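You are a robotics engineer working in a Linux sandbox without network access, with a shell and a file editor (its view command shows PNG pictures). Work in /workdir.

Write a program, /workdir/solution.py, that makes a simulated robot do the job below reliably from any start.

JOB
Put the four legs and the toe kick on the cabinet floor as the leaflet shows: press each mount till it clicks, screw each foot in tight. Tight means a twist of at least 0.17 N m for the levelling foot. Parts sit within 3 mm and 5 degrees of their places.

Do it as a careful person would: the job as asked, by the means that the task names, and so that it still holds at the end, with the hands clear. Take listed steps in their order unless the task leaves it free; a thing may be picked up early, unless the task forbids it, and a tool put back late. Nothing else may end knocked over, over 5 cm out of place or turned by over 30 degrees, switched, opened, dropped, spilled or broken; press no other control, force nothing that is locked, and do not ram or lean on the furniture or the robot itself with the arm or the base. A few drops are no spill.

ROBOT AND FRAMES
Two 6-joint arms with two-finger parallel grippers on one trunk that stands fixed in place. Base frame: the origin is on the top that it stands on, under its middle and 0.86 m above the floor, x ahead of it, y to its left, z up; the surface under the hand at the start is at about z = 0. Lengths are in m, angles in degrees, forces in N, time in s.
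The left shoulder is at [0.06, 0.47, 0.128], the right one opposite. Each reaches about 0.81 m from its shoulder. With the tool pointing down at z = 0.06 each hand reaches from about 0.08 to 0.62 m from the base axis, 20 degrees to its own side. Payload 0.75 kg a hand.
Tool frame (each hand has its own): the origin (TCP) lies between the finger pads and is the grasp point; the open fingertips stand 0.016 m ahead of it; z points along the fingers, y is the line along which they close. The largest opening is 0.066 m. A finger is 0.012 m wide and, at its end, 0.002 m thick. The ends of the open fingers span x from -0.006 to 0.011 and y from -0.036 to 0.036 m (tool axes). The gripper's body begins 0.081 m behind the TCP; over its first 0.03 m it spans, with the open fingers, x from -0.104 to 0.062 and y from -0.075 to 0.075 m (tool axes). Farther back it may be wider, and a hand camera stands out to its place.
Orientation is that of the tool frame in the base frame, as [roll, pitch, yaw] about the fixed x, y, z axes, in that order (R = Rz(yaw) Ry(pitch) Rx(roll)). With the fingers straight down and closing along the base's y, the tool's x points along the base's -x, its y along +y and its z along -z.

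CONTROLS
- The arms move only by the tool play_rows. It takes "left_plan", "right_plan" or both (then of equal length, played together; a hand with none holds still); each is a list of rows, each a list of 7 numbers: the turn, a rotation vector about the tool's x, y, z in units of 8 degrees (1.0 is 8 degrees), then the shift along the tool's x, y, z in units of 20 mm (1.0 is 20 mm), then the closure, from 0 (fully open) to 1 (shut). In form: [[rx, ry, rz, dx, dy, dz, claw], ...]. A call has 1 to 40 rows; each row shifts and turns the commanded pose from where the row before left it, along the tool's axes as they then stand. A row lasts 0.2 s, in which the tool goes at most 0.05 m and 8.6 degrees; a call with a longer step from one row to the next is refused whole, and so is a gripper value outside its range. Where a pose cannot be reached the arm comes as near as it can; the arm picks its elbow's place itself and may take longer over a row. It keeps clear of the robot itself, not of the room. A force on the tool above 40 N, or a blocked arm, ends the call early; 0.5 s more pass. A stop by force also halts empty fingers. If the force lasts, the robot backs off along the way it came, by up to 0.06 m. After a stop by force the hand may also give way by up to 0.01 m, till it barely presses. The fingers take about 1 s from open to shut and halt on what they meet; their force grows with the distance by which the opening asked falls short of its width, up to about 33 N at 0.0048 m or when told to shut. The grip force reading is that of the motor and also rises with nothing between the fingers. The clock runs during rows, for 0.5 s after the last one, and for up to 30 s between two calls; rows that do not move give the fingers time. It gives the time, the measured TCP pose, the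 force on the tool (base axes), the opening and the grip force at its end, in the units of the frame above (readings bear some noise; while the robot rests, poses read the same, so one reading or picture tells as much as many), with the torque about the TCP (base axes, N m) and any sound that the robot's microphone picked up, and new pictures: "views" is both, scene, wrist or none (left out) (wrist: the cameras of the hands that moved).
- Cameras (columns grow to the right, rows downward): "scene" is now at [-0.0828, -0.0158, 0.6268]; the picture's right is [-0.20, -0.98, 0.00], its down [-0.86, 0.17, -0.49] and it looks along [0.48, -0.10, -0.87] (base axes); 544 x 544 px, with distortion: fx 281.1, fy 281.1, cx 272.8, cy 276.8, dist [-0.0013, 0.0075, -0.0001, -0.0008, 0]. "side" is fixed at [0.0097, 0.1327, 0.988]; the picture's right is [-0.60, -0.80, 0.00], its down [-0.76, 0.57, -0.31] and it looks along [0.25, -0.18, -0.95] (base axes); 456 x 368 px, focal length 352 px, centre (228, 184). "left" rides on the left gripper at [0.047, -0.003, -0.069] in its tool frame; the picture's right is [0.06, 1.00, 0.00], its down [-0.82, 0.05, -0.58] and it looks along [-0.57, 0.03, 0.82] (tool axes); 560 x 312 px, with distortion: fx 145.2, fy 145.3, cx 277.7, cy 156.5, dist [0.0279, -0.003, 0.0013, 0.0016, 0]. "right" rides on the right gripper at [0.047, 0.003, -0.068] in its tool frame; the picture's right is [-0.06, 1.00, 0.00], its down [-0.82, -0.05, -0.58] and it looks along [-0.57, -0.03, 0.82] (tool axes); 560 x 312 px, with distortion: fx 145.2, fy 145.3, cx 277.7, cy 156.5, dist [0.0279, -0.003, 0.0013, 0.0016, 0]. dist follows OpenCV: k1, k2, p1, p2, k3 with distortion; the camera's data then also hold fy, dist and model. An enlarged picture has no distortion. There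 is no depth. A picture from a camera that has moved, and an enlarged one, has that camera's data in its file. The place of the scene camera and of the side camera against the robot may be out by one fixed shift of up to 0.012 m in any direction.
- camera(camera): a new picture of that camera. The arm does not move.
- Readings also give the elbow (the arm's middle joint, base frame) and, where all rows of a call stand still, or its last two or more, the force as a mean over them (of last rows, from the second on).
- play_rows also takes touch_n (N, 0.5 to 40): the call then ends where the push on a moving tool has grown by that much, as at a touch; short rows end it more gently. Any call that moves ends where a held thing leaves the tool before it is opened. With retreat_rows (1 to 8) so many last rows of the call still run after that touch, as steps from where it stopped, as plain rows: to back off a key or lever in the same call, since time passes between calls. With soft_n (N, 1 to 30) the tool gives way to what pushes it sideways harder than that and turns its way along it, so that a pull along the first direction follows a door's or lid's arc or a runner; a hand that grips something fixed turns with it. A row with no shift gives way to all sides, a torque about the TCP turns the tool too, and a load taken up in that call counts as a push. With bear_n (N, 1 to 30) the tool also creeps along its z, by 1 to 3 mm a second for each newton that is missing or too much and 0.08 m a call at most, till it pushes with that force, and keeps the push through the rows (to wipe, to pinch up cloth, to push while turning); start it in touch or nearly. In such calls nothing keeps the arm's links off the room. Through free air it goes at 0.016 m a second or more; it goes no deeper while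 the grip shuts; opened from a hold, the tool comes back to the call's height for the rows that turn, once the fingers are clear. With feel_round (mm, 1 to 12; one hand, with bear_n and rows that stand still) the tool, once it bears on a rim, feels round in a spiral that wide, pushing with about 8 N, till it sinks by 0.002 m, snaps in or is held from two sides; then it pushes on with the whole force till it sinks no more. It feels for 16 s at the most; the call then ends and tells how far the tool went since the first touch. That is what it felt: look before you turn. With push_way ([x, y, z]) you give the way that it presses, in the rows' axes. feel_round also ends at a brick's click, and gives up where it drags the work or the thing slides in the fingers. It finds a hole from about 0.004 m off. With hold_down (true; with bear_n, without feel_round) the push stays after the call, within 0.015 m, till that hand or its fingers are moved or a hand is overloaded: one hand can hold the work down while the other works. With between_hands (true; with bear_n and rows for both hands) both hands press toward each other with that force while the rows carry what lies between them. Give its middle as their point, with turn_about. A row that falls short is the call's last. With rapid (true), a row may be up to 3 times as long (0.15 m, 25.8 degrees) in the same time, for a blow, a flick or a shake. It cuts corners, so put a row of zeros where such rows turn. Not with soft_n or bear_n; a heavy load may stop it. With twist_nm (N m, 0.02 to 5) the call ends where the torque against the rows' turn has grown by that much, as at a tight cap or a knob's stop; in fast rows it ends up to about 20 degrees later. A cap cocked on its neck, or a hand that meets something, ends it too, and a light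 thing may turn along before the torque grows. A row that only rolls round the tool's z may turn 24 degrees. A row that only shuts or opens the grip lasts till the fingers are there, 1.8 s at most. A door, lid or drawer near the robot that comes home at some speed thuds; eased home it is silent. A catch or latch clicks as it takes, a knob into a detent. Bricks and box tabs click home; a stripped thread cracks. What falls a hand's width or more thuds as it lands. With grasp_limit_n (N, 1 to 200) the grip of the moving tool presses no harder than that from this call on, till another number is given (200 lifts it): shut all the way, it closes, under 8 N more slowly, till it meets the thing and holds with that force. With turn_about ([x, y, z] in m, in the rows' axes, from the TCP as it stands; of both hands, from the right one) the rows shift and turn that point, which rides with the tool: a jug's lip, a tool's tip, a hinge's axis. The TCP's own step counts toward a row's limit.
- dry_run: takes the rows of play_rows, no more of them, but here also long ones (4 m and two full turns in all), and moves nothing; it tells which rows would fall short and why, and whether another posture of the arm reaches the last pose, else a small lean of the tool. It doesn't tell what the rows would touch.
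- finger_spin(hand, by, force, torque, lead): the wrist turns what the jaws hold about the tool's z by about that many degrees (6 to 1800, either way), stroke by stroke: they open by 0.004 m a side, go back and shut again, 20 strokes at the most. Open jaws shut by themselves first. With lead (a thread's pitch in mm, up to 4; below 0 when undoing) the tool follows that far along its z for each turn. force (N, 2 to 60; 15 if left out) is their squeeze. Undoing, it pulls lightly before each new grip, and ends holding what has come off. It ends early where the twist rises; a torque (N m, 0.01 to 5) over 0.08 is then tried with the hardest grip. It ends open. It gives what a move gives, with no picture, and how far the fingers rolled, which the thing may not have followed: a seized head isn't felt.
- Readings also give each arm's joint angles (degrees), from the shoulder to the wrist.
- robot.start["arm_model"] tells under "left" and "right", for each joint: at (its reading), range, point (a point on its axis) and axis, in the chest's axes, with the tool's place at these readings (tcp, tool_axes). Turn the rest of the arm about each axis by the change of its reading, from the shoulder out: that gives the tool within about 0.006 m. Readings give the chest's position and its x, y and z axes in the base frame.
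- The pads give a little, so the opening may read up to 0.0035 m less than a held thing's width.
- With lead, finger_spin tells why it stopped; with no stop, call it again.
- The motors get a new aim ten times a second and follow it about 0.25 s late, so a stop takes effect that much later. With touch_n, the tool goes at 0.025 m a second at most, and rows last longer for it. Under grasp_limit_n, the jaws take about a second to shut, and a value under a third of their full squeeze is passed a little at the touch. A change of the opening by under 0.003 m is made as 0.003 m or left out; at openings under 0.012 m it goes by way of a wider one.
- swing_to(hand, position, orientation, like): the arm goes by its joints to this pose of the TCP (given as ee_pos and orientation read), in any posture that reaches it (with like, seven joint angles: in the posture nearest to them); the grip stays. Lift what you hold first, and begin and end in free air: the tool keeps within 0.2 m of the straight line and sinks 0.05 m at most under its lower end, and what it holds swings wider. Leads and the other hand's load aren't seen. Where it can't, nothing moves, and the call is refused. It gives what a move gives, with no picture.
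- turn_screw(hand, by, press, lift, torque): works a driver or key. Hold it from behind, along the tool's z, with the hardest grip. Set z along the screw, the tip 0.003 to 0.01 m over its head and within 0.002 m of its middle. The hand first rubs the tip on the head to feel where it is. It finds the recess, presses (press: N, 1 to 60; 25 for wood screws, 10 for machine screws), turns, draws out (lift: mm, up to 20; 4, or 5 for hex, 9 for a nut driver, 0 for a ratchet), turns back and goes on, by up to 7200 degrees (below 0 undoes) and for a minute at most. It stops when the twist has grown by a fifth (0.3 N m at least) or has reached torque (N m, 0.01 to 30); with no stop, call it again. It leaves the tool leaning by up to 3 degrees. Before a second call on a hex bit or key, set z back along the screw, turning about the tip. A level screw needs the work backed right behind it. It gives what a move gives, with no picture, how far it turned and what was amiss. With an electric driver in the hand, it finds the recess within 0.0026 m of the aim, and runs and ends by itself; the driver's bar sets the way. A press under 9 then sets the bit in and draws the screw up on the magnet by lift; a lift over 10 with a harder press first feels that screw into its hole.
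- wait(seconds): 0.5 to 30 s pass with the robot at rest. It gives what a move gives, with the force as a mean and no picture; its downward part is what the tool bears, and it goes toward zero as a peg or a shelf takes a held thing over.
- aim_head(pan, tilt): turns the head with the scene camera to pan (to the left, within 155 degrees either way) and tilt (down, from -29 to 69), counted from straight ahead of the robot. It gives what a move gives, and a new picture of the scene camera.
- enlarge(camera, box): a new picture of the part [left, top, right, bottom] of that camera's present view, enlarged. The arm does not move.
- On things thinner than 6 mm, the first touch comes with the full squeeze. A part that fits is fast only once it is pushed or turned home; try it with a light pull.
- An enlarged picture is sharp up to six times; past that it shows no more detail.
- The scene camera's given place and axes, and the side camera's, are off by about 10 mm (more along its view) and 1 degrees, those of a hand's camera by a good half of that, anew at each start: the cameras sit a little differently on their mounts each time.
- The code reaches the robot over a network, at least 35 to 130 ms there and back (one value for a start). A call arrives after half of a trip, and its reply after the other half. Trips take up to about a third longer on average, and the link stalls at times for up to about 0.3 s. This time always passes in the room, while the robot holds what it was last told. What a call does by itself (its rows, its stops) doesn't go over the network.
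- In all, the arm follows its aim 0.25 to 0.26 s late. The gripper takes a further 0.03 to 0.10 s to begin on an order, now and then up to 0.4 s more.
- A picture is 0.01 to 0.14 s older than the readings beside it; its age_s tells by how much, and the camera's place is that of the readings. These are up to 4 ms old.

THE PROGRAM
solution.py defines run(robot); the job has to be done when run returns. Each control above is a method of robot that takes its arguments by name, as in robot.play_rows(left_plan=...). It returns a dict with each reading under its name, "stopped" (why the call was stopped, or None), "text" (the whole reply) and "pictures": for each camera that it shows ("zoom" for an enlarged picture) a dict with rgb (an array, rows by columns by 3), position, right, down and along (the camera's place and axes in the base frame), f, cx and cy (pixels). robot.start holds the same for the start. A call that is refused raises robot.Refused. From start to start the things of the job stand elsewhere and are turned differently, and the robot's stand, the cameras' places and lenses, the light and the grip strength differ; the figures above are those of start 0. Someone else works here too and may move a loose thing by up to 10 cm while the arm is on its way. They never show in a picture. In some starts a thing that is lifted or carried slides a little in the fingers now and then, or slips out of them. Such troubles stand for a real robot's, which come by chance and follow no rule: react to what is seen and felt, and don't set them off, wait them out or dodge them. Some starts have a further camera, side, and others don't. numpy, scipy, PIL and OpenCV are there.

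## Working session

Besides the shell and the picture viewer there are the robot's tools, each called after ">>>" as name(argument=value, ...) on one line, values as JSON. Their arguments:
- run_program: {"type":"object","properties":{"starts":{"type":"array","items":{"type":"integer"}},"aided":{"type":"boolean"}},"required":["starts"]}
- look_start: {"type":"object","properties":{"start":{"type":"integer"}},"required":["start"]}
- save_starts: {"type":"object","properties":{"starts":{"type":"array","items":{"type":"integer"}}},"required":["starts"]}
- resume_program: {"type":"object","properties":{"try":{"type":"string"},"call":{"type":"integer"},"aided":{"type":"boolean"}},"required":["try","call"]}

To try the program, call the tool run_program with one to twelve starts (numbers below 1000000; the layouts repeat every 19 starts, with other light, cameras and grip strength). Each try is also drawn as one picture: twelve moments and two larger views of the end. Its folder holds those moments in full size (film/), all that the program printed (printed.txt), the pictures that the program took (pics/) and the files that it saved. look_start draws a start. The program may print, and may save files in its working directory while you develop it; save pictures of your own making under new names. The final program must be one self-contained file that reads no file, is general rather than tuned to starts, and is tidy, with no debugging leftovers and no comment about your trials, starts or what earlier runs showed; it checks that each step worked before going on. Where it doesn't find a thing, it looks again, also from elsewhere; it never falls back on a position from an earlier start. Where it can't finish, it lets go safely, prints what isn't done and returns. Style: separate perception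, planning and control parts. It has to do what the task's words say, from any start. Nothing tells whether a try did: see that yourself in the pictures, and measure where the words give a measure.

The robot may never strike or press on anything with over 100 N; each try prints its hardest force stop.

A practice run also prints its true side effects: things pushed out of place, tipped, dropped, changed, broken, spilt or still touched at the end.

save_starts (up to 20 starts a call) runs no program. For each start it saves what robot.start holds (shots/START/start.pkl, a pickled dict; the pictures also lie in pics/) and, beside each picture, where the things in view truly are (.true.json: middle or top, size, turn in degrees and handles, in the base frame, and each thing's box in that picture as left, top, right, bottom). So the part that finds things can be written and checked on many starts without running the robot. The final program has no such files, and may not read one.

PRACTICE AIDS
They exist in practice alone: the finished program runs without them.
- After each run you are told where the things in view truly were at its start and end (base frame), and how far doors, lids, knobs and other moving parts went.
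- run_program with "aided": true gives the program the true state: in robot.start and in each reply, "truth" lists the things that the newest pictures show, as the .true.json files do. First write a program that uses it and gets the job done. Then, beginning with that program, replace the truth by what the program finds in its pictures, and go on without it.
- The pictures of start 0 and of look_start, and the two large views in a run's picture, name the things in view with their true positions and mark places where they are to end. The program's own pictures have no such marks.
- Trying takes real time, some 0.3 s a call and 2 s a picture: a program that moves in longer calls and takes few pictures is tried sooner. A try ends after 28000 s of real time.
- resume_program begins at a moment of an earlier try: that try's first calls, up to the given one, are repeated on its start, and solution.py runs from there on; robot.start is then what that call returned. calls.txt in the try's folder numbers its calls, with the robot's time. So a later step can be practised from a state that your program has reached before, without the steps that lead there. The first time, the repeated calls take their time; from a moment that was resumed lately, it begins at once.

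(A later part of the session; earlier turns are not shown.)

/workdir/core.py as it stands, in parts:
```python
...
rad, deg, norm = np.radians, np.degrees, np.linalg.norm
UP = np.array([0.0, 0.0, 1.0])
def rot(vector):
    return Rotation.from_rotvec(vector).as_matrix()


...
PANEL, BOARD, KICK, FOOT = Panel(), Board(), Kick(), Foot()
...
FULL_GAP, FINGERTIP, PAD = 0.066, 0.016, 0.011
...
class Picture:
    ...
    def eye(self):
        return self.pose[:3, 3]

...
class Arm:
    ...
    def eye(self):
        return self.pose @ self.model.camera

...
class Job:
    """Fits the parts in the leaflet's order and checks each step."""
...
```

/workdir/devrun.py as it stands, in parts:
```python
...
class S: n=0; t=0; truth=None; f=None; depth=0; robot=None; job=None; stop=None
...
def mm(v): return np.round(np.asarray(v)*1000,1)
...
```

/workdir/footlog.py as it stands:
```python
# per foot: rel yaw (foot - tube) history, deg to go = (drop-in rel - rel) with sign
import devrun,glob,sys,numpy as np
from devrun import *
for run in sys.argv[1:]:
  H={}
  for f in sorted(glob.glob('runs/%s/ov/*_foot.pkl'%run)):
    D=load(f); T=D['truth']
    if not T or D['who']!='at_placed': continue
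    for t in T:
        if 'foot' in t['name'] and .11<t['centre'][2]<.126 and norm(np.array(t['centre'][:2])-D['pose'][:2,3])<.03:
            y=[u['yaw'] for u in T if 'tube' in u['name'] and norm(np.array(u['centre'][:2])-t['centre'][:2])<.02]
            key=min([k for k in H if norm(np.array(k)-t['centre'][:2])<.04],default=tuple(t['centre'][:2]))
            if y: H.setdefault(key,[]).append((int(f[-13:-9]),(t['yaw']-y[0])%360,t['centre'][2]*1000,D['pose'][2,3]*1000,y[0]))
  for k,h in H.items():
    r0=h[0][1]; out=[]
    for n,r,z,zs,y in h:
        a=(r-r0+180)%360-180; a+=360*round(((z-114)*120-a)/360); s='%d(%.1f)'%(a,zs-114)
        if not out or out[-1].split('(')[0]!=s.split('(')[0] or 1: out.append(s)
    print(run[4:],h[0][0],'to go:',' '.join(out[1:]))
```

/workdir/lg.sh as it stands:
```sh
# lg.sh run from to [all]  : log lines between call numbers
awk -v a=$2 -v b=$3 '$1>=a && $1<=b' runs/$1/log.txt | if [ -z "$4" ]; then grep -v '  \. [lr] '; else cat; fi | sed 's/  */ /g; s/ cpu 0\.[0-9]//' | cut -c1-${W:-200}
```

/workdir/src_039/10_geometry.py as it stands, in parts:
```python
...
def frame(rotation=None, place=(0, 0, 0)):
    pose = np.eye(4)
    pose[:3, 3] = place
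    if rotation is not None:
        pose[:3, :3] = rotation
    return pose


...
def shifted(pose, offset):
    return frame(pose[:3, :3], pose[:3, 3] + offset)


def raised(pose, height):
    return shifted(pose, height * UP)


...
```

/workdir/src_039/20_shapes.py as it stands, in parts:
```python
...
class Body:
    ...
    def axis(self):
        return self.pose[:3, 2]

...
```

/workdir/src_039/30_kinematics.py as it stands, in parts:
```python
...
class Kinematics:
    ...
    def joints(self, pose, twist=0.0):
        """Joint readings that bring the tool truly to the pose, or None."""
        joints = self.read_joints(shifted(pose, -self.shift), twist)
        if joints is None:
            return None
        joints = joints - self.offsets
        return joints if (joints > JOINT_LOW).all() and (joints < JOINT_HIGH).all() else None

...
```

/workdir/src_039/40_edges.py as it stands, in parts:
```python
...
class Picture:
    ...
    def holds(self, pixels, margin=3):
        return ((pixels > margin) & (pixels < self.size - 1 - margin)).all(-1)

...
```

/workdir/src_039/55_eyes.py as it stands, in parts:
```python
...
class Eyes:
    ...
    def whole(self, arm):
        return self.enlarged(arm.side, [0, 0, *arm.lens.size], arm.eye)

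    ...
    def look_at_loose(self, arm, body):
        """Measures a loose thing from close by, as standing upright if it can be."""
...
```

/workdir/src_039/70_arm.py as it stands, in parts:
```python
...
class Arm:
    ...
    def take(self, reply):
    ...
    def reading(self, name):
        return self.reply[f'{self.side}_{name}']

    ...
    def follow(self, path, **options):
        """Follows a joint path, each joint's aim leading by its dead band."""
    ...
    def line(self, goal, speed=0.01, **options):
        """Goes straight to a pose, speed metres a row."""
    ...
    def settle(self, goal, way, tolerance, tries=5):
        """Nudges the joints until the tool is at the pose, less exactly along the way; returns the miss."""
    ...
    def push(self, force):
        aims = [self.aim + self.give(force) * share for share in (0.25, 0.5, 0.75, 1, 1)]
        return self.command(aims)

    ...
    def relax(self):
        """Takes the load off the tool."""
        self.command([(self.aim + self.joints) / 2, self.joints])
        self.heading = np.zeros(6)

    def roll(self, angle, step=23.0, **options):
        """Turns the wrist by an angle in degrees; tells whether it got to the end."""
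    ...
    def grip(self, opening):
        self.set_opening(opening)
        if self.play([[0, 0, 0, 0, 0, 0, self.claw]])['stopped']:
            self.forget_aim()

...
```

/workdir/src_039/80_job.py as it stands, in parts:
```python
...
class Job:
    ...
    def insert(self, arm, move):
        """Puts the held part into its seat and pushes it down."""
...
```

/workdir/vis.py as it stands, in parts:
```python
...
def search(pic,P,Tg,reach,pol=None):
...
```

```bash
cd /workdir && grep -n -A26 "def work_loose" src_032/80_job.py; W=150 sh lg.sh 032_start18 900 937 all | grep -v "SEAT\|lacks\|from_head\|panel_in\|SEARCH\|approach\|close_in\|back_off\|take_stock\|plan"; W=150 sh lg.sh 039_start91 0 2000 all | grep -B14 -A3 "foot is not in the fingers" | head -40
```

```text
196:    def work_loose(self, arm, body):
197-        """Lifts a gripped part a little; tells whether it came. One that leans in its holder is set upright first."""
198-        start = arm.pose
199-        if 2 < tilt_of(body.pose) < 13:
200-            stem = apply(body.pose, -0.008 * UP)
201-            start = frame(aligning(body.axis, UP), stem + 0.002 * UP) @ shifted(start, -stem)
202-            arm.line(start)
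203-        for lift in (arm.line, arm.wriggle):
204-            lift(raised(start, 0.02))
205-            if arm.pose[2, 3] > start[2, 3] + 0.01:
206-                return True
207-            arm.line(start)
208-        return False
209-
210-    def deliver(self, arm, seats):
211-        self.check_hold(arm)
212-        move = self.attempt = self.planner.put(arm.side, seats)
213-        if move.cost == np.inf:
214-            raise Trouble(f'there is no way to put the {self.table.held[arm.side].shape.name} down')
215-        (self.set_down if move.aim is None else self.insert)(arm, move)
216-
217-    def set_down(self, arm, move):
218-        held = self.table.held[arm.side]
219-        rest = move.pose @ held.pose
220-        self.go(arm, raised(move.pose, 0.045))
221-        self.eyes.look_in_hand(arm)
222-        pose = self.tool_pose(arm, rest)
 900 1191.2 . l 3 [523.6 364.5 63.6] 0.1° q6 39 F [ 1.8 -0.8 3. ] tz 0.13 gap 65.8 
 901 1192.4 . l 3 [523. 365. 53.5] 0.2° q6 39 F [1.5 0.4 3.4] tz -0.08 gap 65.8 
 901 1192.4 grip 0 
 902 1193.9 . l 1 [522.7 364.9 53.3] 0.2° q6 39 F [-0.2 0.5 3.5] tz -0.06 gap 50.0 
 902 1193.9 work_loose left foot@[523. 365. 31.]/0° 
 903 1195.1 . l 3 [517.3 367.6 58.1] 2.2° q6 38 F [ -6.6 1.7 -19.4] tz 0.06 gap 50.0 
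 904 1196.1 . l 2 [521.7 365.4 53.9] 0.4° q6 39 F [ 8.2 -0.8 -9.6] tz 0.15 gap 50.0 
 904 1196.1 wriggle [522.7 364.9 73.3]/0°/131 
 905 1204.5 . l 39 [520.7 365.8 61.6] 1.2° q6 39 F [ -5.1 1.6 -20.2] tz -0.02 gap 50.0 
 906 1205.5 . l 2 [523.1 365.1 54.9] 0.4° q6 39 F [ 8.4 -0.2 -12.9] tz -0.07 gap 50.0 
 906 1205.5 relax 
 907 1206.5 . l 2 [523.1 365. 54.9] 0.5° q6 39 F [ 3.2 -0.8 -2.8] tz 0.04 gap 50.0 
 907 1206.5 grip 0.066 
 908 1207.5 . l 1 [522.6 365.7 55.2] 0.5° q6 39 F [ 0.4 -0.8 -1.6] tz 0.0 gap 66.1 
 908 1207.5 !! TROUBLE the foot sticks
 908 1207.5 relax 
 909 1208.5 . l 2 [522.6 365.7 55.3] 0.5° q6 39 F [ 2. -1.3 0. ] tz 0.03 gap 66.1 
 909 1208.5 withdraw left [-0.0, 0.0, 0.05] 
 910 1210.3 . l 6 [521. 367.6 104.5] 0.6° q6 38 F [-1.1 0.5 -4.3] tz -0.08 gap 66.1 
 911 1214.3 . l 17 [252.3 430.5 281.3] 4.3° q6 1 F [3.9 0. 3.7] tz -0.14 gap 66.1 
 920 1215.4 foot@[528. 366. 31.]/3° q 0.57 TRUE [512. 356. 33.] tilt 3 yaw -78.0 err [16.2 9.8 -2.3]
 920 1215.4 == STEP foot home 12 placed 12
 920 1215.4 pick [foot@[528. 366. 31.]/3°] [foot3] 
 921 1229.7 . l 26 [527.1 370.5 128.8] 3.3° q6 125 F [-7.2 1.3 -1.2] tz 0.1 gap 66.1 
 922 1229.7 LOC at_loose foot share 0.80/93 at [523.6 364.8 31.5] tilt 0.3 d [-4.6 -1. 0.8] 0.3° TRUE [512. 356. 33.] tilt 3 yaw -78.0 err [11.6 8.8 -
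 923 1235.5 . l 20 [535.3 356.2 132.2] 10.6° q6 30 F [-12.3 4. -3. ] tz -0.1 gap 66.1 
 924 1235.5 LOC at_loose foot share 0.78/79 at [523.6 364.6 32.1] tilt 0.1 d [ 0. -0.2 0.6] 0.1° TRUE [512. 356. 33.] tilt 3 yaw -78.0 err [11.6 8.6 -
 925 1238.6 . l 5 [535.2 353.7 84.9] 19.7° q6 28 F [-12.9 4.2 -0.4] tz -0.13 gap 66.1 
 926 1238.6 LOC at_loose foot share 0.75/72 at [523.7 364.3 31.9] tilt 0.1 d [ 0. -0.4 -0.1] 0.1° TRUE [512. 356. 33.] tilt 3 yaw -78.0 err [11.7 8.3 
 927 1240.1 . l 3 [531.3 353.9 73.4] 19.8° q6 28 F [11.9 -4.5 1. ] tz -0.03 gap 66.1 
 928 1241.3 . l 3 [529.7 360.2 62.9] 20.5° q6 28 F [13.3 -4.8 -0.6] tz -0.06 gap 66.1 
 929 1242.5 . l 3 [525.9 361.1 52.4] 19.8° q6 28 F [13.8 -4.6 -0.5] tz -0.08 gap 66.1 
 929 1242.5 grip 0 
 930 1244.2 . l 1 [526.2 362.1 52.6] 19.6° q6 27 F [12.2 -3.5 -0.1] tz -0.11 gap 50.0 
 930 1244.2 work_loose left foot@[524. 365. 32.]/0° 
 931 1245.5 . l 3 [522.9 363.6 59.3] 21.0° q6 28 F [ -9.7 2.2 -20.6] tz 0.1 gap 50.0 
 932 1246.5 . l 2 [526.5 362.2 53.7] 19.6° q6 28 F [ 8.5 -2.2 -14.6] tz -0.03 gap 50.0 
 932 1246.5 wriggle [526.2 362.1 72.6]/19°/137 
 933 1254.9 . l 39 [524.6 362.8 59. ] 20.5° q6 28 F [ -3.7 2.3 -20.7] tz -0.04 gap 50.0 
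 934 1255.9 . l 2 [527.1 361.9 57.3] 19.8° q6 28 F [ 6.6 0.4 -14.7] tz -0.13 gap 50.0 
 934 1255.9 relax 
 935 1256.9 . l 2 [526.9 361.7 54.1] 19.7° q6 28 F [-5.9 0.8 -6.3] tz 0.04 gap 50.0 
 935 1256.9 grip 0.066 
 936 1257.9 . l 1 [524.7 363. 55.7] 20.5° q6 28 F [-8.5 1.8 -1.3] tz 0.03 gap 65.8 
 936 1257.9 !! TROUBLE the foot sticks
 936 1257.9 relax 
 937 1258.9 . l 2 [524. 362.9 56.1] 20.6° q6 28 F [-4.8 1.7 -0.5] tz 0.03 gap 65.8 
 937 1258.9 withdraw left [0.013, -0.011, 0.047] 
 594 739.4 . r 3 [ 481.6 -315.8 75.9] 6.2° q6 -140 F [1. 0. 2.8] tz -0.1 gap 66.0 
 595 740.6 . r 3 [ 479. -316.6 65.1] 6.2° q6 -140 F [1.4 1.4 2.6] tz -0.06 gap 66.0 
 596 741.8 . r 3 [ 476.3 -315.8 52. ] 6.3° q6 -139 F [1.6 0. 1.9] tz 0.1 gap 66.0 
 597 742.8 . r 2 [ 477.3 -315.6 50.5] 6.3° q6 -139 F [-6.8 -2.9 0.6] tz 0.04 gap 66.0 
 598 743.8 . r 2 [ 478.2 -315. 52.7] 6.2° q6 -139 F [-5.3 -2.3 -2.5] tz 0.04 gap 66.0 
 598 743.8 grip 0 
 599 745.6 . r 1 [ 477.9 -315.5 52.6] 6.3° q6 -139 F [ 4. -0.4 1.2] tz 0.1 gap 50.4 
 599 745.6 work_loose right foot@[ 476. -315. 31.]/6° 
 600 746.8 . r 3 [ 475.6 -315.6 52.4] 0.5° q6 -137 F [10.2 2.5 -0.5] tz -0.01 gap 50.4 
 601 748.0 . r 3 [ 467.1 -319.9 56.4] 2.6° q6 -137 F [ -5.4 -2.6 -18. ] tz -0.25 gap 50.6 
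 602 749.0 . r 2 [ 473.9 -316. 55.5] 0.3° q6 -138 F [ 6.4 1.5 -4. ] tz -0.12 gap 50.4 
 603 753.4 . r 40 [ 489.9 -309.7 66.3] 1.6° q6 -96 F [5.2 1.4 0.2] tz -0.06 gap 0.0 stopped in row 15 (right hand): the held thing left the tool; the 
 603 753.4 withdraw right [0.0, 0.0, 0.045] 
 604 755.2 . r 6 [ 489.5 -310.5 109.4] 1.0° q6 -96 F [ 0.2 0.4 -4.3] tz 0.0 gap 0.0 
 604 755.2 !! TROUBLE the foot is not in the fingers
 604 755.2 back_off 
 604 755.2 relax 
 605 756.2 . r 2 [ 489.2 -310.8 109.6] 0.8° q6 -96 F [-0.8 0.4 -0.3] tz -0.05 gap 0.0 
```

```bash
cd /workdir && cat > exp1.py <<'EOF'
import devrun,core
from devrun import *
def truth(job,arm,tag):
    job.eyes.whole(arm)
    L=[t for t in S.truth if 'foot' in t['name']]; t=min(L,key=lambda t:norm(arm.pose[:3,3]-t['centre']))
    B=[t for t in S.truth if 'board' in t['name'] or 'panel' in t['name']]
    print(tag,'t %.0f'%S.t,'tool',mm(arm.pose[:3,3]),'F',np.array(arm.reading('ft_force')),'gap %.1f'%(arm.gap*1e3),'foot',mm(t['centre']),t['tilt'],t['yaw'],[(mm(b['centre']).tolist(),b['tilt']) for b in B])
def tug(arm,start,pivot,lift,axis,amp,period,rows=38,orbit=0):
    path=[]
    for k in range(rows):
        a=2*np.pi*k/period; ramp=min(1,(k+1)/4,(rows-1-k)/3)
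        tv=axis(a)*rad(amp)*ramp
        pose=frame(rot(tv),pivot+lift*min(1,(k+1)/4)*UP+orbit*ramp*np.array([np.cos(a),np.sin(a),0]))@shifted(start,-pivot)
        path.append(arm.model.joints(pose))
    arm.follow([j for j in path if j is not None])
def make(variants):
    def work_loose(job,arm,body):
        start=arm.pose; pivot=body.place-0.006*UP
        truth(job,arm,'start')
        for name,kw,n in variants:
            for k in range(n):
                tug(arm,start,pivot,**kw); truth(job,arm,name+' pulled')
                if arm.pose[2,3]>start[2,3]+kw['lift']-0.003 and arm.holds(FOOT): print('FREE'); raise KeyboardInterrupt
                arm.line(raised(start,0.002)); arm.relax(); arm.grip(FULL_GAP)
                body.pose=frame(None,body.place); job.table.loose=[body]
                try: job.eyes.look_at_loose(arm,body)
                except Trouble: print('lost'); job.table.loose=[body]
                truth(job,arm,name+' open  ')
                start=frame(start[:3,:3],body.place+0.0215*UP); pivot=body.place-0.006*UP
                arm.line(start); arm.settle(start,UP,0.001); arm.grip(0); start=arm.pose
        raise KeyboardInterrupt
    Job.work_loose=work_loose
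X,Y=np.eye(3)[:2]
still=lambda a:0*X; aboutx=lambda a:X*np.sin(a); abouty=lambda a:Y*np.sin(a); aboutz=lambda a:UP*np.sin(a); cone=lambda a:X*np.sin(a)+Y*np.cos(a)
EOF
cat > solution.py <<'EOF'
import sys; sys.path.insert(0,'/workdir')
import devrun,exp1
from exp1 import *
def run(robot):
    make([('still',dict(lift=.014,axis=still,amp=0,period=8),2),('abouty',dict(lift=.014,axis=abouty,amp=7,period=8),2),('aboutx',dict(lift=.014,axis=aboutx,amp=7,period=8),2),('cone',dict(lift=.014,axis=cone,amp=6,period=8),2)])
    devrun.run(robot)
EOF
python -c "import solution"
```

```text
(no output)
```

>>> resume_program(try="039_start75", call=898, aided=true)

```text
start 75: the program ran to its end; ended at 1403 s after 121 calls; force stops 1, the hardest at 43 N; side effects: plinth foot3 is still touched; picture: runs/040_start75/film.png
truly, at the start (base frame, m): cabinet floor panel middle [0.338, 0.07, 0.023], turned -89.0 degrees; leg tube middle [0.347, 0.297, 0.054], turned 174.0 degrees; leg tube middle [0.361, -0.127, 0.054], turned -89.0 degrees; leg tube middle [0.398, 0.337, 0.054], turned 86.0 degrees; leg tube middle [0.385, -0.178, 0.054], turned 123.0 degrees; toe kick middle [0.51, 0.073, 0.054], turned -89.0 degrees; leg mount middle [0.247, 0.266, 0.035], turned -89.0 degrees; levelling foot middle [0.463, 0.269, 0.032], turned -89.0 degrees; leg mount middle [0.184, -0.118, 0.025], turned 50.0 degrees; levelling foot middle [0.538, -0.114, 0.03], turned 101.0 degrees; leg mount middle [0.267, 0.349, 0.036], turned -97.0 degrees; levelling foot middle [0.511, 0.357, 0.033], turned -81.0 degrees; leg mount middle [0.308, -0.188, 0.035], turned -89.0 degrees; levelling foot middle [0.524, -0.185, 0.032], turned -89.0 degrees; plinth legs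 kit board middle [0.382, 0.071, 0.018], turned -89.0 degrees; plinth legs leaflet middle [0.683, 0.038, 0.133], turned -89.0 degrees
truly, at the end (base frame, m): cabinet floor panel middle [0.321, 0.059, 0.023], turned -85.0 degrees; leg tube middle [0.356, 0.162, 0.078], turned -24.0 degrees; leg tube middle [0.375, -0.037, 0.078], turned -28.0 degrees; leg tube middle [0.232, 0.151, 0.078], turned 44.0 degrees; leg tube middle [0.251, -0.049, 0.078], turned -81.0 degrees; toe kick middle [0.38, 0.065, 0.072], turned -85.0 degrees; leg mount middle [0.232, 0.151, 0.041], turned -102.0 degrees; levelling foot middle [0.356, 0.162, 0.114], turned 76.0 degrees; leg mount middle [0.375, -0.037, 0.041], turned -146.0 degrees; levelling foot middle [0.375, -0.037, 0.114], turned 165.0 degrees; leg mount middle [0.356, 0.162, 0.041], turned -110.0 degrees; levelling foot middle [0.494, 0.363, 0.035], turned -78.0 degrees; leg mount middle [0.251, -0.049, 0.041], turned -96.0 degrees; levelling foot middle [0.251, -0.049, 0.114], turned 73.0 degrees; cup hinge middle [0.62, 0.435, 0.022], turned -94.0 degrees; cup hinge middle [0.67, 0.433, 0.022], turned -88.0 degrees
start t 1252 tool [510.8 361.5  51.5] F [ 0.  -0.4  3.3] gap 49.9 foot [511. 357.  32.] 2 -78.0 [([328.0, 57.0, 23.0], 0)]
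still pulled t 1261 tool [505.  364.7  52.9] F [ -2.3   2.5 -17.5] gap 49.9 foot [505. 360.  33.] 2 -78.0 [([325.0, 58.0, 23.0], 0)]
still open   t 1264 tool [510.8 362.9  52.9] F [ 1.3  0.6 -0.5] gap 65.9 foot [511. 357.  33.] 2 -78.0 [([328.0, 57.0, 23.0], 0)]
still pulled t 1278 tool [505.2 366.   54.4] F [ -2.5   0.4 -18.2] gap 50.0 foot [505. 360.  34.] 3 -78.0 [([325.0, 58.0, 23.0], 0)]
still open   t 1281 tool [509.2 364.7  54.4] F [ 8.6 -1.4 -1.4] gap 65.9 foot [510. 358.  34.] 3 -78.0 [([327.0, 57.0, 23.0], 0)]
abouty pulled t 1289 tool [494.5 364.3  68. ] F [-4.3  1.  -0.3] gap 0.0 foot [507. 360.  35.] 3 -77.0 [([326.0, 58.0, 23.0], 0)]
abouty open   t 1293 tool [507.6 361.9  66.7] F [-1.1  0.4  0.5] gap 65.5 foot [507. 360.  34.] 4 -77.0 [([326.0, 58.0, 23.0], 0)]
abouty pulled t 1306 tool [491.5 364.3  68.1] F [-7.9  0.9 -0.6] gap 0.0 foot [510. 359.  35.] 5 -77.0 [([327.0, 58.0, 23.0], 0)]
abouty open   t 1310 tool [520.3 367.7  69.3] F [2.4 0.3 2. ] gap 65.5 foot [510. 359.  34.] 6 -77.0 [([327.0, 58.0, 23.0], 0)]
aboutx pulled t 1327 tool [502.4 364.8  68. ] F [10.2 -2.   0.3] gap 0.0 foot [502. 360.  35.] 21 -78.0 [([325.0, 58.0, 23.0], 0)]
aboutx open   t 1331 tool [502.2 362.5  69.6] F [-2.9  0.6  1.3] gap 66.0 foot [503. 360.  35.] 17 -78.0 [([325.0, 58.0, 23.0], 0)]
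aboutx pulled t 1340 tool [508.9 371.9  73.3] F [-3.2  1.6  0.5] gap 0.0 foot [493. 363.  35.] 20 -77.0 [([321.0, 59.0, 23.0], 0)]
lost
aboutx open   t 1344 tool [508.3 366.5  71.5] F [ 2.8 -0.3  2.8] gap 65.6 foot [494. 363.  35.] 16 -78.0 [([321.0, 59.0, 23.0], 0)]
cone pulled t 1365 tool [510.2 363.8  75. ] F [-3.1  2.8 13.5] gap 0.0 foot [493. 363.  36.] 22 -78.0 [([321.0, 59.0, 23.0], 0)]
lost
cone open   t 1370 tool [508.6 362.5  71. ] F [3.2 0.1 3. ] gap 65.7 foot [493. 363.  35.] 22 -78.0 [([321.0, 59.0, 23.0], 0)]
cone pulled t 1391 tool [504.2 371.7  72.4] F [-10.2   0.    6.6] gap 0.0 foot [493. 363.  35.] 23 -78.0 [([321.0, 59.0, 23.0], 0)]
cone open   t 1395 tool [503.6 368.   70.7] F [1.4 0.  2.5] gap 65.6 foot [494. 363.  35.] 17 -78.0 [([321.0, 59.0, 23.0], 0)]
dev stop
```

```bash
cd /workdir && cat >> exp1.py <<'EOF'
def regrip(job,arm,body,start,name):
    arm.relax(); arm.grip(FULL_GAP)
    body.pose=frame(None,body.place); job.table.loose=[body]
    try: job.eyes.look_at_loose(arm,body)
    except Trouble: print('lost'); job.table.loose=[body]
    truth(job,arm,name+' open  ')
    start=frame(start[:3,:3],body.place+0.0205*UP)
    arm.line(start); arm.settle(start,UP,0.001); arm.grip(0); return arm.pose
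def script(f):
    def work_loose(job,arm,body):
        truth(job,arm,'start'); f(job,arm,body); raise KeyboardInterrupt
    Job.work_loose=work_loose
EOF
cat > solution.py <<'EOF'
import sys; sys.path.insert(0,'/workdir')
import devrun,exp1
from exp1 import *
def f(job,arm,body):
    start=arm.pose
    arm.push(14*UP); truth(job,arm,'pull14')
    arm.take(arm.robot.wait(seconds=25)); truth(job,arm,'waited')
    arm.push(6*UP); truth(job,arm,'pull20')
    arm.take(arm.robot.wait(seconds=25)); truth(job,arm,'waited')
    start=regrip(job,arm,body,start,'still')
    for a in (90,-90):
        arm.roll(a,11); truth(job,arm,'roll %d'%a)
    start=regrip(job,arm,body,start,'roll')
    arm.push(8*UP)
    for a in (60,-60):
        arm.roll(a,11); truth(job,arm,'roll8 %d'%a)
    start=regrip(job,arm,body,start,'roll8')
def run(robot):
    script(f); devrun.run(robot)
EOF
python -c "import solution"
```

```text
(no output)
```

>>> resume_program(try="039_start75", call=898, aided=true)

```text
start 75: the program ran to its end; ended at 1347 s after 62 calls; force stops 1, the hardest at 41 N; side effects: none; picture: runs/041_start75/film.png
truly, at the start (base frame, m): cabinet floor panel middle [0.338, 0.07, 0.023], turned -89.0 degrees; leg tube middle [0.347, 0.297, 0.054], turned 174.0 degrees; leg tube middle [0.361, -0.127, 0.054], turned -89.0 degrees; leg tube middle [0.398, 0.337, 0.054], turned 86.0 degrees; leg tube middle [0.385, -0.178, 0.054], turned 123.0 degrees; toe kick middle [0.51, 0.073, 0.054], turned -89.0 degrees; leg mount middle [0.247, 0.266, 0.035], turned -89.0 degrees; levelling foot middle [0.463, 0.269, 0.032], turned -89.0 degrees; leg mount middle [0.184, -0.118, 0.025], turned 50.0 degrees; levelling foot middle [0.538, -0.114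, 0.03], turned 101.0 degrees; leg mount middle [0.267, 0.349, 0.036], turned -97.0 degrees; levelling foot middle [0.511, 0.357, 0.033], turned -81.0 degrees; leg mount middle [0.308, -0.188, 0.035], turned -89.0 degrees; levelling foot middle [0.524, -0.185, 0.032], turned -89.0 degrees; plinth legs kit board middle [0.382, 0.071, 0.018], turned -89.0 degrees; plinth legs leaflet middle [0.683, 0.038, 0.133], turned -89.0 degrees
truly, at the end (base frame, m): cabinet floor panel middle [0.307, 0.055, 0.023], turned -82.0 degrees; leg tube middle [0.338, 0.161, 0.078], turned -21.0 degrees; leg tube middle [0.365, -0.037, 0.078], turned -26.0 degrees; leg tube middle [0.214, 0.144, 0.078], turned 46.0 degrees; leg tube middle [0.241, -0.054, 0.078], turned -78.0 degrees; toe kick middle [0.366, 0.064, 0.072], turned -82.0 degrees; leg mount middle [0.214, 0.144, 0.041], turned -100.0 degrees; levelling foot middle [0.338, 0.161, 0.114], turned 79.0 degrees; leg mount middle [0.365, -0.038, 0.041], turned -144.0 degrees; levelling foot middle [0.365, -0.037, 0.114], turned 167.0 degrees; leg mount middle [0.338, 0.161, 0.041], turned -108.0 degrees; levelling foot middle [0.465, 0.367, 0.034], turned -77.0 degrees; leg mount middle [0.241, -0.054, 0.041], turned -94.0 degrees; levelling foot middle [0.241, -0.054, 0.114], turned 75.0 degrees; cup hinge middle [0.62, 0.435, 0.022], turned -94.0 degrees; cup hinge middle [0.67, 0.433, 0.022], turned -88.0 degrees
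start t 1253 tool [510.7 363.3  50.6] F [-2.7  0.   2. ] gap 50.0 foot [511. 357.  32.] 2 -78.0 [([328.0, 57.0, 23.0], 0)]
pull14 t 1255 tool [510.7 363.3  50.7] F [ 2.9  0.3 -7. ] gap 50.0 foot [511. 357.  32.] 2 -78.0 [([328.0, 57.0, 23.0], 0)]
waited t 1281 tool [510.7 363.3  52.1] F [ 1.5  0.5 -7.2] gap 49.9 foot [512. 357.  33.] 3 -78.0 [([328.0, 57.0, 23.0], 0)]
pull20 t 1283 tool [510.7 363.3  52.2] F [ 2.8 -0.7 -9.6] gap 49.9 foot [512. 357.  33.] 3 -78.0 [([328.0, 57.0, 23.0], 0)]
waited t 1308 tool [511.  363.6  54. ] F [ 0.3 -0.7 -8.8] gap 49.9 foot [512. 357.  35.] 3 -78.0 [([328.0, 57.0, 23.0], 0)]
still open   t 1311 tool [511.1 364.2  54.1] F [-4.1  1.2 -0.6] gap 65.9 foot [512. 357.  35.] 3 -78.0 [([328.0, 57.0, 23.0], 0)]
roll 90 t 1319 tool [521.2 373.   57.2] F [ 3.3 -1.   0.9] gap 0.0 foot [488. 364.  35.] 10 -80.0 [([317.0, 57.0, 23.0], 0)]
roll -90 t 1321 tool [520.6 374.2  57.5] F [-5.7  1.1 -1.2] gap 0.0 foot [488. 364.  35.] 10 -78.0 [([317.0, 57.0, 23.0], 0)]
lost
roll open   t 1324 tool [527.5 381.8  60.7] F [8.3 1.1 3.5] gap 65.0 foot [468. 367.  35.] 13 -75.0 [([307.0, 56.0, 23.0], 0)]
roll8 60 t 1335 tool [520.7 380.5  64. ] F [ 3.6 -2.5 -2.7] gap 0.0 foot [466. 367.  35.] 24 -77.0 [([307.0, 55.0, 23.0], 0)]
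roll8 -60 t 1337 tool [520.7 381.1  64.9] F [ 0.8  0.6 -2.4] gap 0.0 foot [466. 367.  35.] 24 -77.0 [([307.0, 55.0, 23.0], 0)]
lost
roll8 open   t 1340 tool [520.4 381.1  65.2] F [-0.7  0.7  0. ] gap 65.6 foot [466. 367.  35.] 24 -76.0 [([307.0, 55.0, 23.0], 0)]
dev stop
```

```bash
cd /workdir && cat > t30.py <<'EOF'
import re,glob,numpy as np,collections
R=collections.defaultdict(list)
for f in sorted(glob.glob('runs/039_*/log.txt')+glob.glob('runs/034_*/log.txt')):
    L=open(f).read().split('\n'); last=None; ctx=''; k=0
    for i,l in enumerate(L):
        m=re.search(r'\. ([lr]) \d+ \[(.*?)\] .*F \[(.*?)\]',l)
        w=l[11:].split()
        if w and w[0] in('insert','screw_in','set_down','press_home','twist_home','straighten'): ctx=w[0]+(' '+re.search('mount|tube|kick|foot|None',l).group(0))
        if m:
            p=np.array(m.group(2).split(),float); F=np.array(m.group(3).split(),float)
            if L[i-1][11:].strip()=='relax' and last is not None and lastF[2]>7: R[ctx].append((*(p-last),F[2],f[5:16],l.split()[0]))
            last,lastF=p,F
for c,v in R.items():
    a=np.array([x[:4] for x in v]); print(c,len(v),'dz pct',np.percentile(a[:,2],[5,50,90,99,100]).round(1),'dxy',np.percentile(np.hypot(a[:,0],a[:,1]),[50,90,99,100]).round(1),'Fz',np.percentile(a[:,3],[1,10,50,90]).round(1),[x[4:] for x in sorted(v,key=lambda x:-x[2])[:3]])
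EOF
python t30.py
```

```text
insert mount 96 dz pct [0.  0.2 0.4 2.1 2.8] dxy [0.1 0.3 0.9 1.1] Fz [-6.6 -5.1 -1.8  1.4] [('034_start23', '125'), ('039_start75', '234'), ('034_start24', '161')]
insert tube 96 dz pct [-0.1  0.2  0.4  0.6  0.8] dxy [0.2 0.4 0.9 1.4] Fz [-8.2 -5.9 -1.2  2.4] [('034_start37', '412'), ('034_start24', '394'), ('034_start21', '386')]
insert kick 22 dz pct [0.1 0.3 1.3 3.5 3.5] dxy [0.2 0.6 1.2 1.4] Fz [-6.1 -4.8 -3.3 -0.8] [('034_start23', '468'), ('034_start24', '459'), ('034_start53', '460')]
insert foot 85 dz pct [0.  0.1 0.2 2.  5.6] dxy [0.1 0.4 0.9 1.9] Fz [-6.3 -4.3 -0.7  4.5] [('039_start39', '848'), ('034_start24', '852'), ('034_start22', '892')]
screw_in foot 350 dz pct [0.  0.2 0.5 2.6 3.4] dxy [0.1 0.4 0.7 1.3] Fz [-5.4 -2.   0.2  2.3] [('034_start22', '950'), ('034_start20', '736'), ('034_start21', '859')]
straighten foot 4 dz pct [-0.1  0.2  0.3  0.3  0.3] dxy [0.2 0.3 0.4 0.4] Fz [-0.9 -0.6  0.4  1.8] [('034_start28', '1017'), ('039_start91', '722'), ('034_start21', '603')]
set_down None 27 dz pct [-0.1  0.2  0.5  1.3  1.5] dxy [0.1 0.9 1.3 1.5] Fz [-2.5 -2.  -0.6  4. ] [('039_start32', '462'), ('039_start85', '200'), ('034_start26', '846')]
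press_home tube 2 dz pct [0.4 0.4 0.4 0.4 0.4] dxy [0.5 0.6 0.6 0.6] Fz [-2.5 -2.  -0.2  1.6] [('034_start28', '531'), ('034_start28', '576')]
twist_home tube 1 dz pct [0.3 0.3 0.3 0.3 0.3] dxy [0.1 0.1 0.1 0.1] Fz [-1.1 -1.1 -1.1 -1.1] [('039_start32', '424')]
press_home mount 1 dz pct [0. 0. 0. 0. 0.] dxy [0.5 0.5 0.5 0.5] Fz [11.3 11.3 11.3 11.3] [('039_start72', '571')]
```

```bash
cd /workdir && cat > t31.py <<'EOF'
import re,glob,numpy as np,collections
home={'mount':41,'tube':78.2,'toe kick':72,'foot':114}
R=collections.defaultdict(list)
for f in sorted(glob.glob('runs/039_*/log.txt')+glob.glob('runs/034_*/log.txt')+glob.glob('runs/032_*/log.txt')):
    L=open(f).read().split('\n'); st=0
    for i,l in enumerate(L):
        w=l[11:].split()
        if not w: continue
        if w[0]=='press': st=1; z=None
        m=re.search(r'LOC in_hand (.*?) share (\S+) at \[(.*?)\] tilt (\S+)',l)
        if st and m: z=float(m.group(3).split()[2])-home[m.group(1)]; sh=m.group(1); tl=m.group(4); share=m.group(2)
        if st and w[0] in('let_go','withdraw'):
            if z is not None: R[sh].append((round(z,1),tl,w[0][0],f[5:16],l.split()[0]))
            st=0
for s,v in R.items():
    v.sort(); print(s,len(v),np.percentile([x[0] for x in v],[0,5,50,90]),v[-7:])
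EOF
python t31.py; grep -h "TROUBLE" runs/039_start{47,85,42}/log.txt | awk '!s[$1]++'
```

```text
mount 128 [-1.9   -0.965 -0.2    0.4  ] [(0.6, '0.3', 'l', '034_start26', '208'), (0.6, '0.3', 'l', '034_start34', '163'), (0.6, '0.3', 'l', '039_start91', '163'), (0.9, '0.3', 'l', '039_start94', '259'), (1.4, '0.6', 'l', '034_start24', '162'), (1.7, '0.8', 'l', '034_start23', '126'), (2.0, '0.7', 'l', '039_start75', '235')]
tube 128 [-1.6 -0.7  0.3  0.8] [(1.0, '0.1', 'l', '034_start23', '261'), (1.0, '0.1', 'l', '034_start26', '310'), (1.0, '0.2', 'l', '034_start25', '406'), (1.0, '0.4', 'l', '034_start37', '509'), (3.5, '2.1', 'l', '032_start9/', '506'), (7.4, '2.0', 'l', '039_start32', '395'), (9.6, '3.1', 'l', '034_start28', '499')]
toe kick 30 [-1.9  -1.7  -0.45  2.62] [(0.4, '0.8', 'l', '039_start32', '515'), (0.5, '1.1', 'l', '034_start53', '462'), (1.3, '1.2', 'l', '034_start23', '470'), (2.6, '0.9', 'l', '039_start39', '501'), (2.8, '0.5', 'l', '032_start6/', '473'), (3.5, '0.7', 'l', '034_start20', '480'), (29.9, '7.4', 'l', '039_start72', '463')]
foot 117 [7.3 8.  9.1 9.9] [(10.6, '0.3', 'l', '039_start44', '740'), (10.8, '0.4', 'l', '034_start24', '853'), (10.9, '0.3', 'l', '034_start22', '893'), (12.4, '0.5', 'l', '032_start18', '815'), (14.3, '0.3', 'w', '039_start39', '849'), (18.3, '2.4', 'w', '034_start28', '1056'), (18.4, '2.5', 'w', '034_start28', '1074')]
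 694  891.1   !! TROUBLE the foot is not in its seat
 911 1180.3   !! TROUBLE the foot does not get tight
 719  940.0   !! TROUBLE the foot is not where it seemed to be
 833 1041.7     !! TROUBLE the hand met something on its way
```

```bash
cd /workdir && W=175 sh lg.sh 039_start47 676 694 all | grep -v "relax\|grip\|push" | tail -24; echo; W=175 sh lg.sh 039_start47 800 912 all | grep "LOC\|TROUBLE\|stopped\|STEP" | sed 's/stopped in row/STOP/' | cut -c1-160| tail -30; python footlog.py 039_start47 | tail -30
```

```text
 676 868.9 . l 2 [399.5 168.6 134.5] 0.3° q6 -165 F [ 6.2 -6.9 1. ] tz -0.13 gap 66.0 
 677 869.9 . l 2 [399. 169.7 135.1] 0.3° q6 -165 F [ 8.4 -6.9 1.3] tz -0.08 gap 66.0 
 678 871.4 . l 1 [398.4 169.9 134.9] 0.1° q6 -165 F [ 6. -4.7 0.4] tz -0.08 gap 50.4 
 679 873.1 . l 5 [398. 170.2 134.7] 0.2° q6 -165 F [ 14.9 -13. 15.2] tz -0.06 gap 50.4 
 680 876.8 . l 20 [399.3 170.7 133.6] 0.1° q6 -80 F [ 0.7 -0.8 0.3] tz -0.3 gap 50.4 stopped in row 9 (left hand): the torque grew by the amount asked; the commanded pose is n
 681 877.8 . l 2 [399.3 170.7 133.6] 0.1° q6 -81 F [0.7 0. 0.2] tz -0.2 gap 50.4 
 682 878.8 . l 1 [399.3 170.6 133.6] 0.1° q6 -81 F [ 1.4 -0.5 0.2] tz -0.09 gap 65.6 
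 683 880.4 . l 5 [399.2 170.6 133.6] 0.0° q6 -165 F [-2.8 2.5 0.3] tz -0.07 gap 65.6 
 684 880.4 LOC at_placed foot share 0.40/45 at [402. 166.9 118.3] tilt 0.7 d [-0.9 1.2 3.8] 0.7° TRUE [416. 187. 115.] tilt 2 yaw 43.0 err [-14. -20.1 3.3]
 684 880.4 LOC at_placed foot share 0.56/63 at [399.7 170.4 114.3] tilt 3.6 d [-3.2 4.7 -0.1] 3.6° TRUE [416. 187. 115.] tilt 2 yaw 43.0 err [-16.3 -16.6 -0.7]
 685 881.9 . l 2 [400.3 169.8 133.7] 0.4° q6 -165 F [ 2.3 -1.9 -1.1] tz -0.1 gap 65.6 
 686 882.9 . l 2 [399.8 170.1 133.7] 0.3° q6 -165 F [ 7.4 -6.3 0.8] tz -0.08 gap 65.6 
 687 883.9 . l 2 [398.8 170.7 133.3] 0.1° q6 -165 F [ 6.3 -6.3 -0.4] tz 0.0 gap 65.6 
 688 885.5 . l 1 [398.5 171. 133.4] 0.2° q6 -165 F [ 6.7 -5.7 0. ] tz -0.04 gap 50.4 
 689 887.1 . l 5 [397.5 171.8 133.4] 0.3° q6 -165 F [10.6 -9.9 13.8] tz -0.12 gap 50.4 
 690 888.1 . l 6 [397.2 172.1 133.5] 0.4° q6 -161 F [-0.8 0.6 -0.3] tz -0.38 gap 50.2 stopped in row 3 (left hand): the torque grew by the amount asked; the commanded pose is 
 691 889.2 . l 2 [397.2 172. 133.5] 0.4° q6 -162 F [-2.2 1.9 -0.5] tz -0.23 gap 50.2 
 692 890.1 . l 1 [397.4 171.8 133.5] 0.3° q6 -162 F [-0.3 0.7 0.3] tz -0.12 gap 66.0 
 693 891.1 . l 2 [398. 171.4 133.5] 0.2° q6 -165 F [ 1. -1.8 0.7] tz -0.1 gap 66.0 
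 694 891.1 LOC at_placed foot share 0.42/48 at [400.9 167.5 118.6] tilt 1.3 d [-2.1 1.8 4.3] 1.3° TRUE [414. 188. 115.] tilt 2 yaw 39.0 err [-13.1 -20.5 3.6]
 694 891.1 LOC at_placed foot share 0.51/58 at [398.9 170.4 115.5] tilt 4.4 d [-4. 4.7 1.2] 4.4° TRUE [414. 188. 115.] tilt 2 yaw 39.0 err [-15.1 -17.6 0.5]
 694 891.1 !! TROUBLE the foot is not in its seat
 694 891.1 back_off 

 800 1032.9 LOC at_placed foot share 0.72/82 at [199.4 43.7 120.4] tilt 0.7 d [-0.7 2.4 -2.6] 0.7° TRUE [215. 61. 120.] tilt 0 yaw 140.0 err [-15.6 -17.3 0.4]
 807 1046.9 LOC at_placed foot share 0.73/84 at [199.5 43.5 118.1] tilt 1.0 d [-0.7 2.2 -2.3] 1.0° TRUE [215. 61. 118.] tilt 0 yaw 171.0 err [-15.5 -17.5 0.1]
 816 1063.3 LOC at_placed foot share 0.70/80 at [199.2 43.7 115.3] tilt 1.1 d [-1. 2.4 -2.8] 1.1° TRUE [215. 61. 115.] tilt 0 yaw -159.0 err [-15.8 -17.3 0.3]
 824 1083.9 LOC at_placed foot share 0.70/80 at [199.1 44.5 114.7] tilt 1.1 d [-1.1 3.2 -0.6] 1.1° TRUE [214. 62. 114.] tilt 0 yaw -86.0 err [-14.9 -17.5 0.7]
 829 1090.4 . l 21 [200.1 47.6 136.5] 1.1° q6 -157 F [ 0.9 -3.7 3. ] tz -0.23 gap 50.4 STOP 3 (left hand): the torque grew by the amount asked; the commanded po
 833 1093.3 LOC at_placed foot share 0.67/77 at [198.9 44.5 114.4] tilt 1.3 d [-1.3 3.2 -0.3] 1.2° TRUE [214. 62. 114.] tilt 0 yaw -94.0 err [-15.1 -17.5 0.4]
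 842 1105.1 LOC at_placed foot share 0.68/78 at [198.9 44.7 114.6] tilt 1.2 d [-1.3 3.4 0.2] 1.2° TRUE [214. 62. 114.] tilt 0 yaw -139.0 err [-15.1 -17.3 0.6]
 847 1111.5 . l 20 [198.2 48.1 135.4] 0.9° q6 -163 F [ 1. -3.5 3.1] tz -0.15 gap 49.8 STOP 2 (left hand): the torque grew by the amount asked; the commanded pos
 851 1114.5 LOC at_placed foot share 0.63/72 at [198.3 44.8 115.2] tilt 2.0 d [-1.8 3.5 0.7] 2.0° TRUE [214. 63. 114.] tilt 0 yaw -141.0 err [-15.7 -18.2 1.2]
 851 1114.5 LOC at_placed foot share 0.61/70 at [198.4 44.7 115.4] tilt 2.3 d [-1.8 3.4 0.8] 2.3° TRUE [214. 63. 114.] tilt 0 yaw -141.0 err [-15.6 -18.3 1.4]
 857 1122.2 . l 29 [197.8 48.6 136.2] 1.0° q6 -162 F [ 0.7 -2.1 2.7] tz -0.17 gap 49.8 STOP 3 (left hand): the torque grew by the amount asked; the commanded po
 861 1125.3 LOC at_placed foot share 0.60/68 at [198.1 45.5 115.9] tilt 2.3 d [-2.1 4.2 0.5] 2.3° TRUE [213. 64. 114.] tilt 0 yaw -143.0 err [-14.9 -18.5 1.9]
 861 1125.3 LOC at_placed foot share 0.58/66 at [198.1 45.4 116. ] tilt 2.8 d [-2. 4.1 0.6] 2.7° TRUE [213. 64. 114.] tilt 0 yaw -143.0 err [-14.9 -18.6 2. ]
 865 1131.0 . l 32 [197.3 48.3 137.4] 1.1° q6 -161 F [ 1.6 -4. 3.5] tz -0.17 gap 49.8 STOP 3 (left hand): the torque grew by the amount asked; the commanded pos
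 869 1134.2 LOC at_placed foot share 0.65/74 at [197.8 45.7 115.8] tilt 2.2 d [-2.4 4.4 -0.2] 2.2° TRUE [213. 64. 114.] tilt 0 yaw -145.0 err [-15.2 -18.3 1.8]
 869 1134.2 LOC at_placed foot share 0.61/70 at [197.9 45.5 115.9] tilt 2.6 d [-2.3 4.2 -0. ] 2.5° TRUE [213. 64. 114.] tilt 0 yaw -145.0 err [-15.1 -18.5 1.9]
 874 1141.0 . l 32 [196.9 50.7 136.3] 1.6° q6 -160 F [ 0.6 -0.7 1.8] tz -0.12 gap 49.8 STOP 3 (left hand): the torque grew by the amount asked; the commanded po
 878 1144.0 LOC at_placed foot share 0.31/35 at [200.8 45.2 116.8] tilt 2.2 d [0.6 3.9 0.9] 2.2° TRUE [212. 65. 114.] tilt 0 yaw -145.0 err [-11.2 -19.8 2.8]
 878 1144.0 LOC at_placed foot share 0.53/60 at [196.9 47. 116. ] tilt 4.7 d [-3.3 5.7 0.1] 4.7° TRUE [212. 65. 114.] tilt 0 yaw -145.0 err [-15.1 -18. 2. ]
 884 1151.7 . l 32 [196.9 50.9 139.5] 1.0° q6 -160 F [-2. 2.7 -0.1] tz -0.16 gap 49.8 STOP 3 (left hand): the torque grew by the amount asked; the commanded pos
 888 1154.7 LOC at_placed foot share 0.36/41 at [199.8 44.3 116.8] tilt 1.7 d [-0.4 3. 0.7] 1.6° TRUE [212. 66. 114.] tilt 0 yaw -146.0 err [-12.2 -21.7 2.8]
 888 1154.7 LOC at_placed foot share 0.54/62 at [197.1 47.2 115.9] tilt 4.9 d [-3.1 5.9 -0.1] 4.8° TRUE [212. 66. 114.] tilt 0 yaw -146.0 err [-14.9 -18.8 1.9]
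 893 1161.4 . l 32 [196.5 52.4 136.6] 1.4° q6 -162 F [0.7 1.3 0.5] tz -0.25 gap 49.8 STOP 2 (left hand): the torque grew by the amount asked; the commanded pose
 897 1164.4 LOC at_placed foot share 0.35/39 at [199.9 44.4 117.1] tilt 1.7 d [-0.3 3.1 1.2] 1.6° TRUE [212. 66. 114.] tilt 0 yaw -143.0 err [-12.1 -21.6 3.1]
 897 1164.4 LOC at_placed foot share 0.53/61 at [197.2 47. 116.3] tilt 4.0 d [-3. 5.7 0.4] 4.0° TRUE [212. 66. 114.] tilt 0 yaw -143.0 err [-14.8 -19. 2.3]
 903 1172.3 . l 32 [196.9 50.7 137.4] 1.3° q6 -163 F [ 1.5 -5.3 2.6] tz -0.17 gap 49.8 STOP 2 (left hand): the torque grew by the amount asked; the commanded po
 907 1175.2 LOC at_placed foot share 0.40/45 at [199. 43.2 120.2] tilt 1.0 d [-1.2 1.9 3.9] 1.0° TRUE [212. 66. 114.] tilt 0 yaw -144.0 err [-13. -22.8 6.2]
 907 1175.2 LOC at_placed foot share 0.53/61 at [197.2 47.1 116.1] tilt 4.1 d [-3. 5.8 -0.2] 4.1° TRUE [212. 66. 114.] tilt 0 yaw -144.0 err [-14.8 -18.9 2.1]
 911 1180.3 !! TROUBLE the foot does not get tight
start47 643 to go: 1080(7.9) 751(5.4) 421(2.5) 90(0.5) 6(0.3) 6(1.5) 6(-0.5) 3(-0.5) 3(-0.5) 3(-0.8) 0(-1.1)
start47 785 to go: 1080(9.0) 752(6.4) 426(4.1) 102(1.3) 13(0.7) 0(0.4) 0(0.6) 1(1.4) 0(2.0) 1(1.9) 0(2.0) -1(1.9) 0(2.3) -1(2.1) -1(0.5) -1(0.1) -1(0.3) 0(0.2) -1(0.1) -1(-0.3)
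start47 1008 to go: 1080(8.3) 753(5.5) 429(3.0) 105(0.6) 19(0.0) 1(-0.6) 1(-0.4) 1(-1.0)
start47 1114 to go: 1080(8.3) 756(5.9) 439(3.2) 113(0.5) 4(-0.4) 4(-0.5) 0(-0.7) 0(-0.8) 0(-0.7)
```

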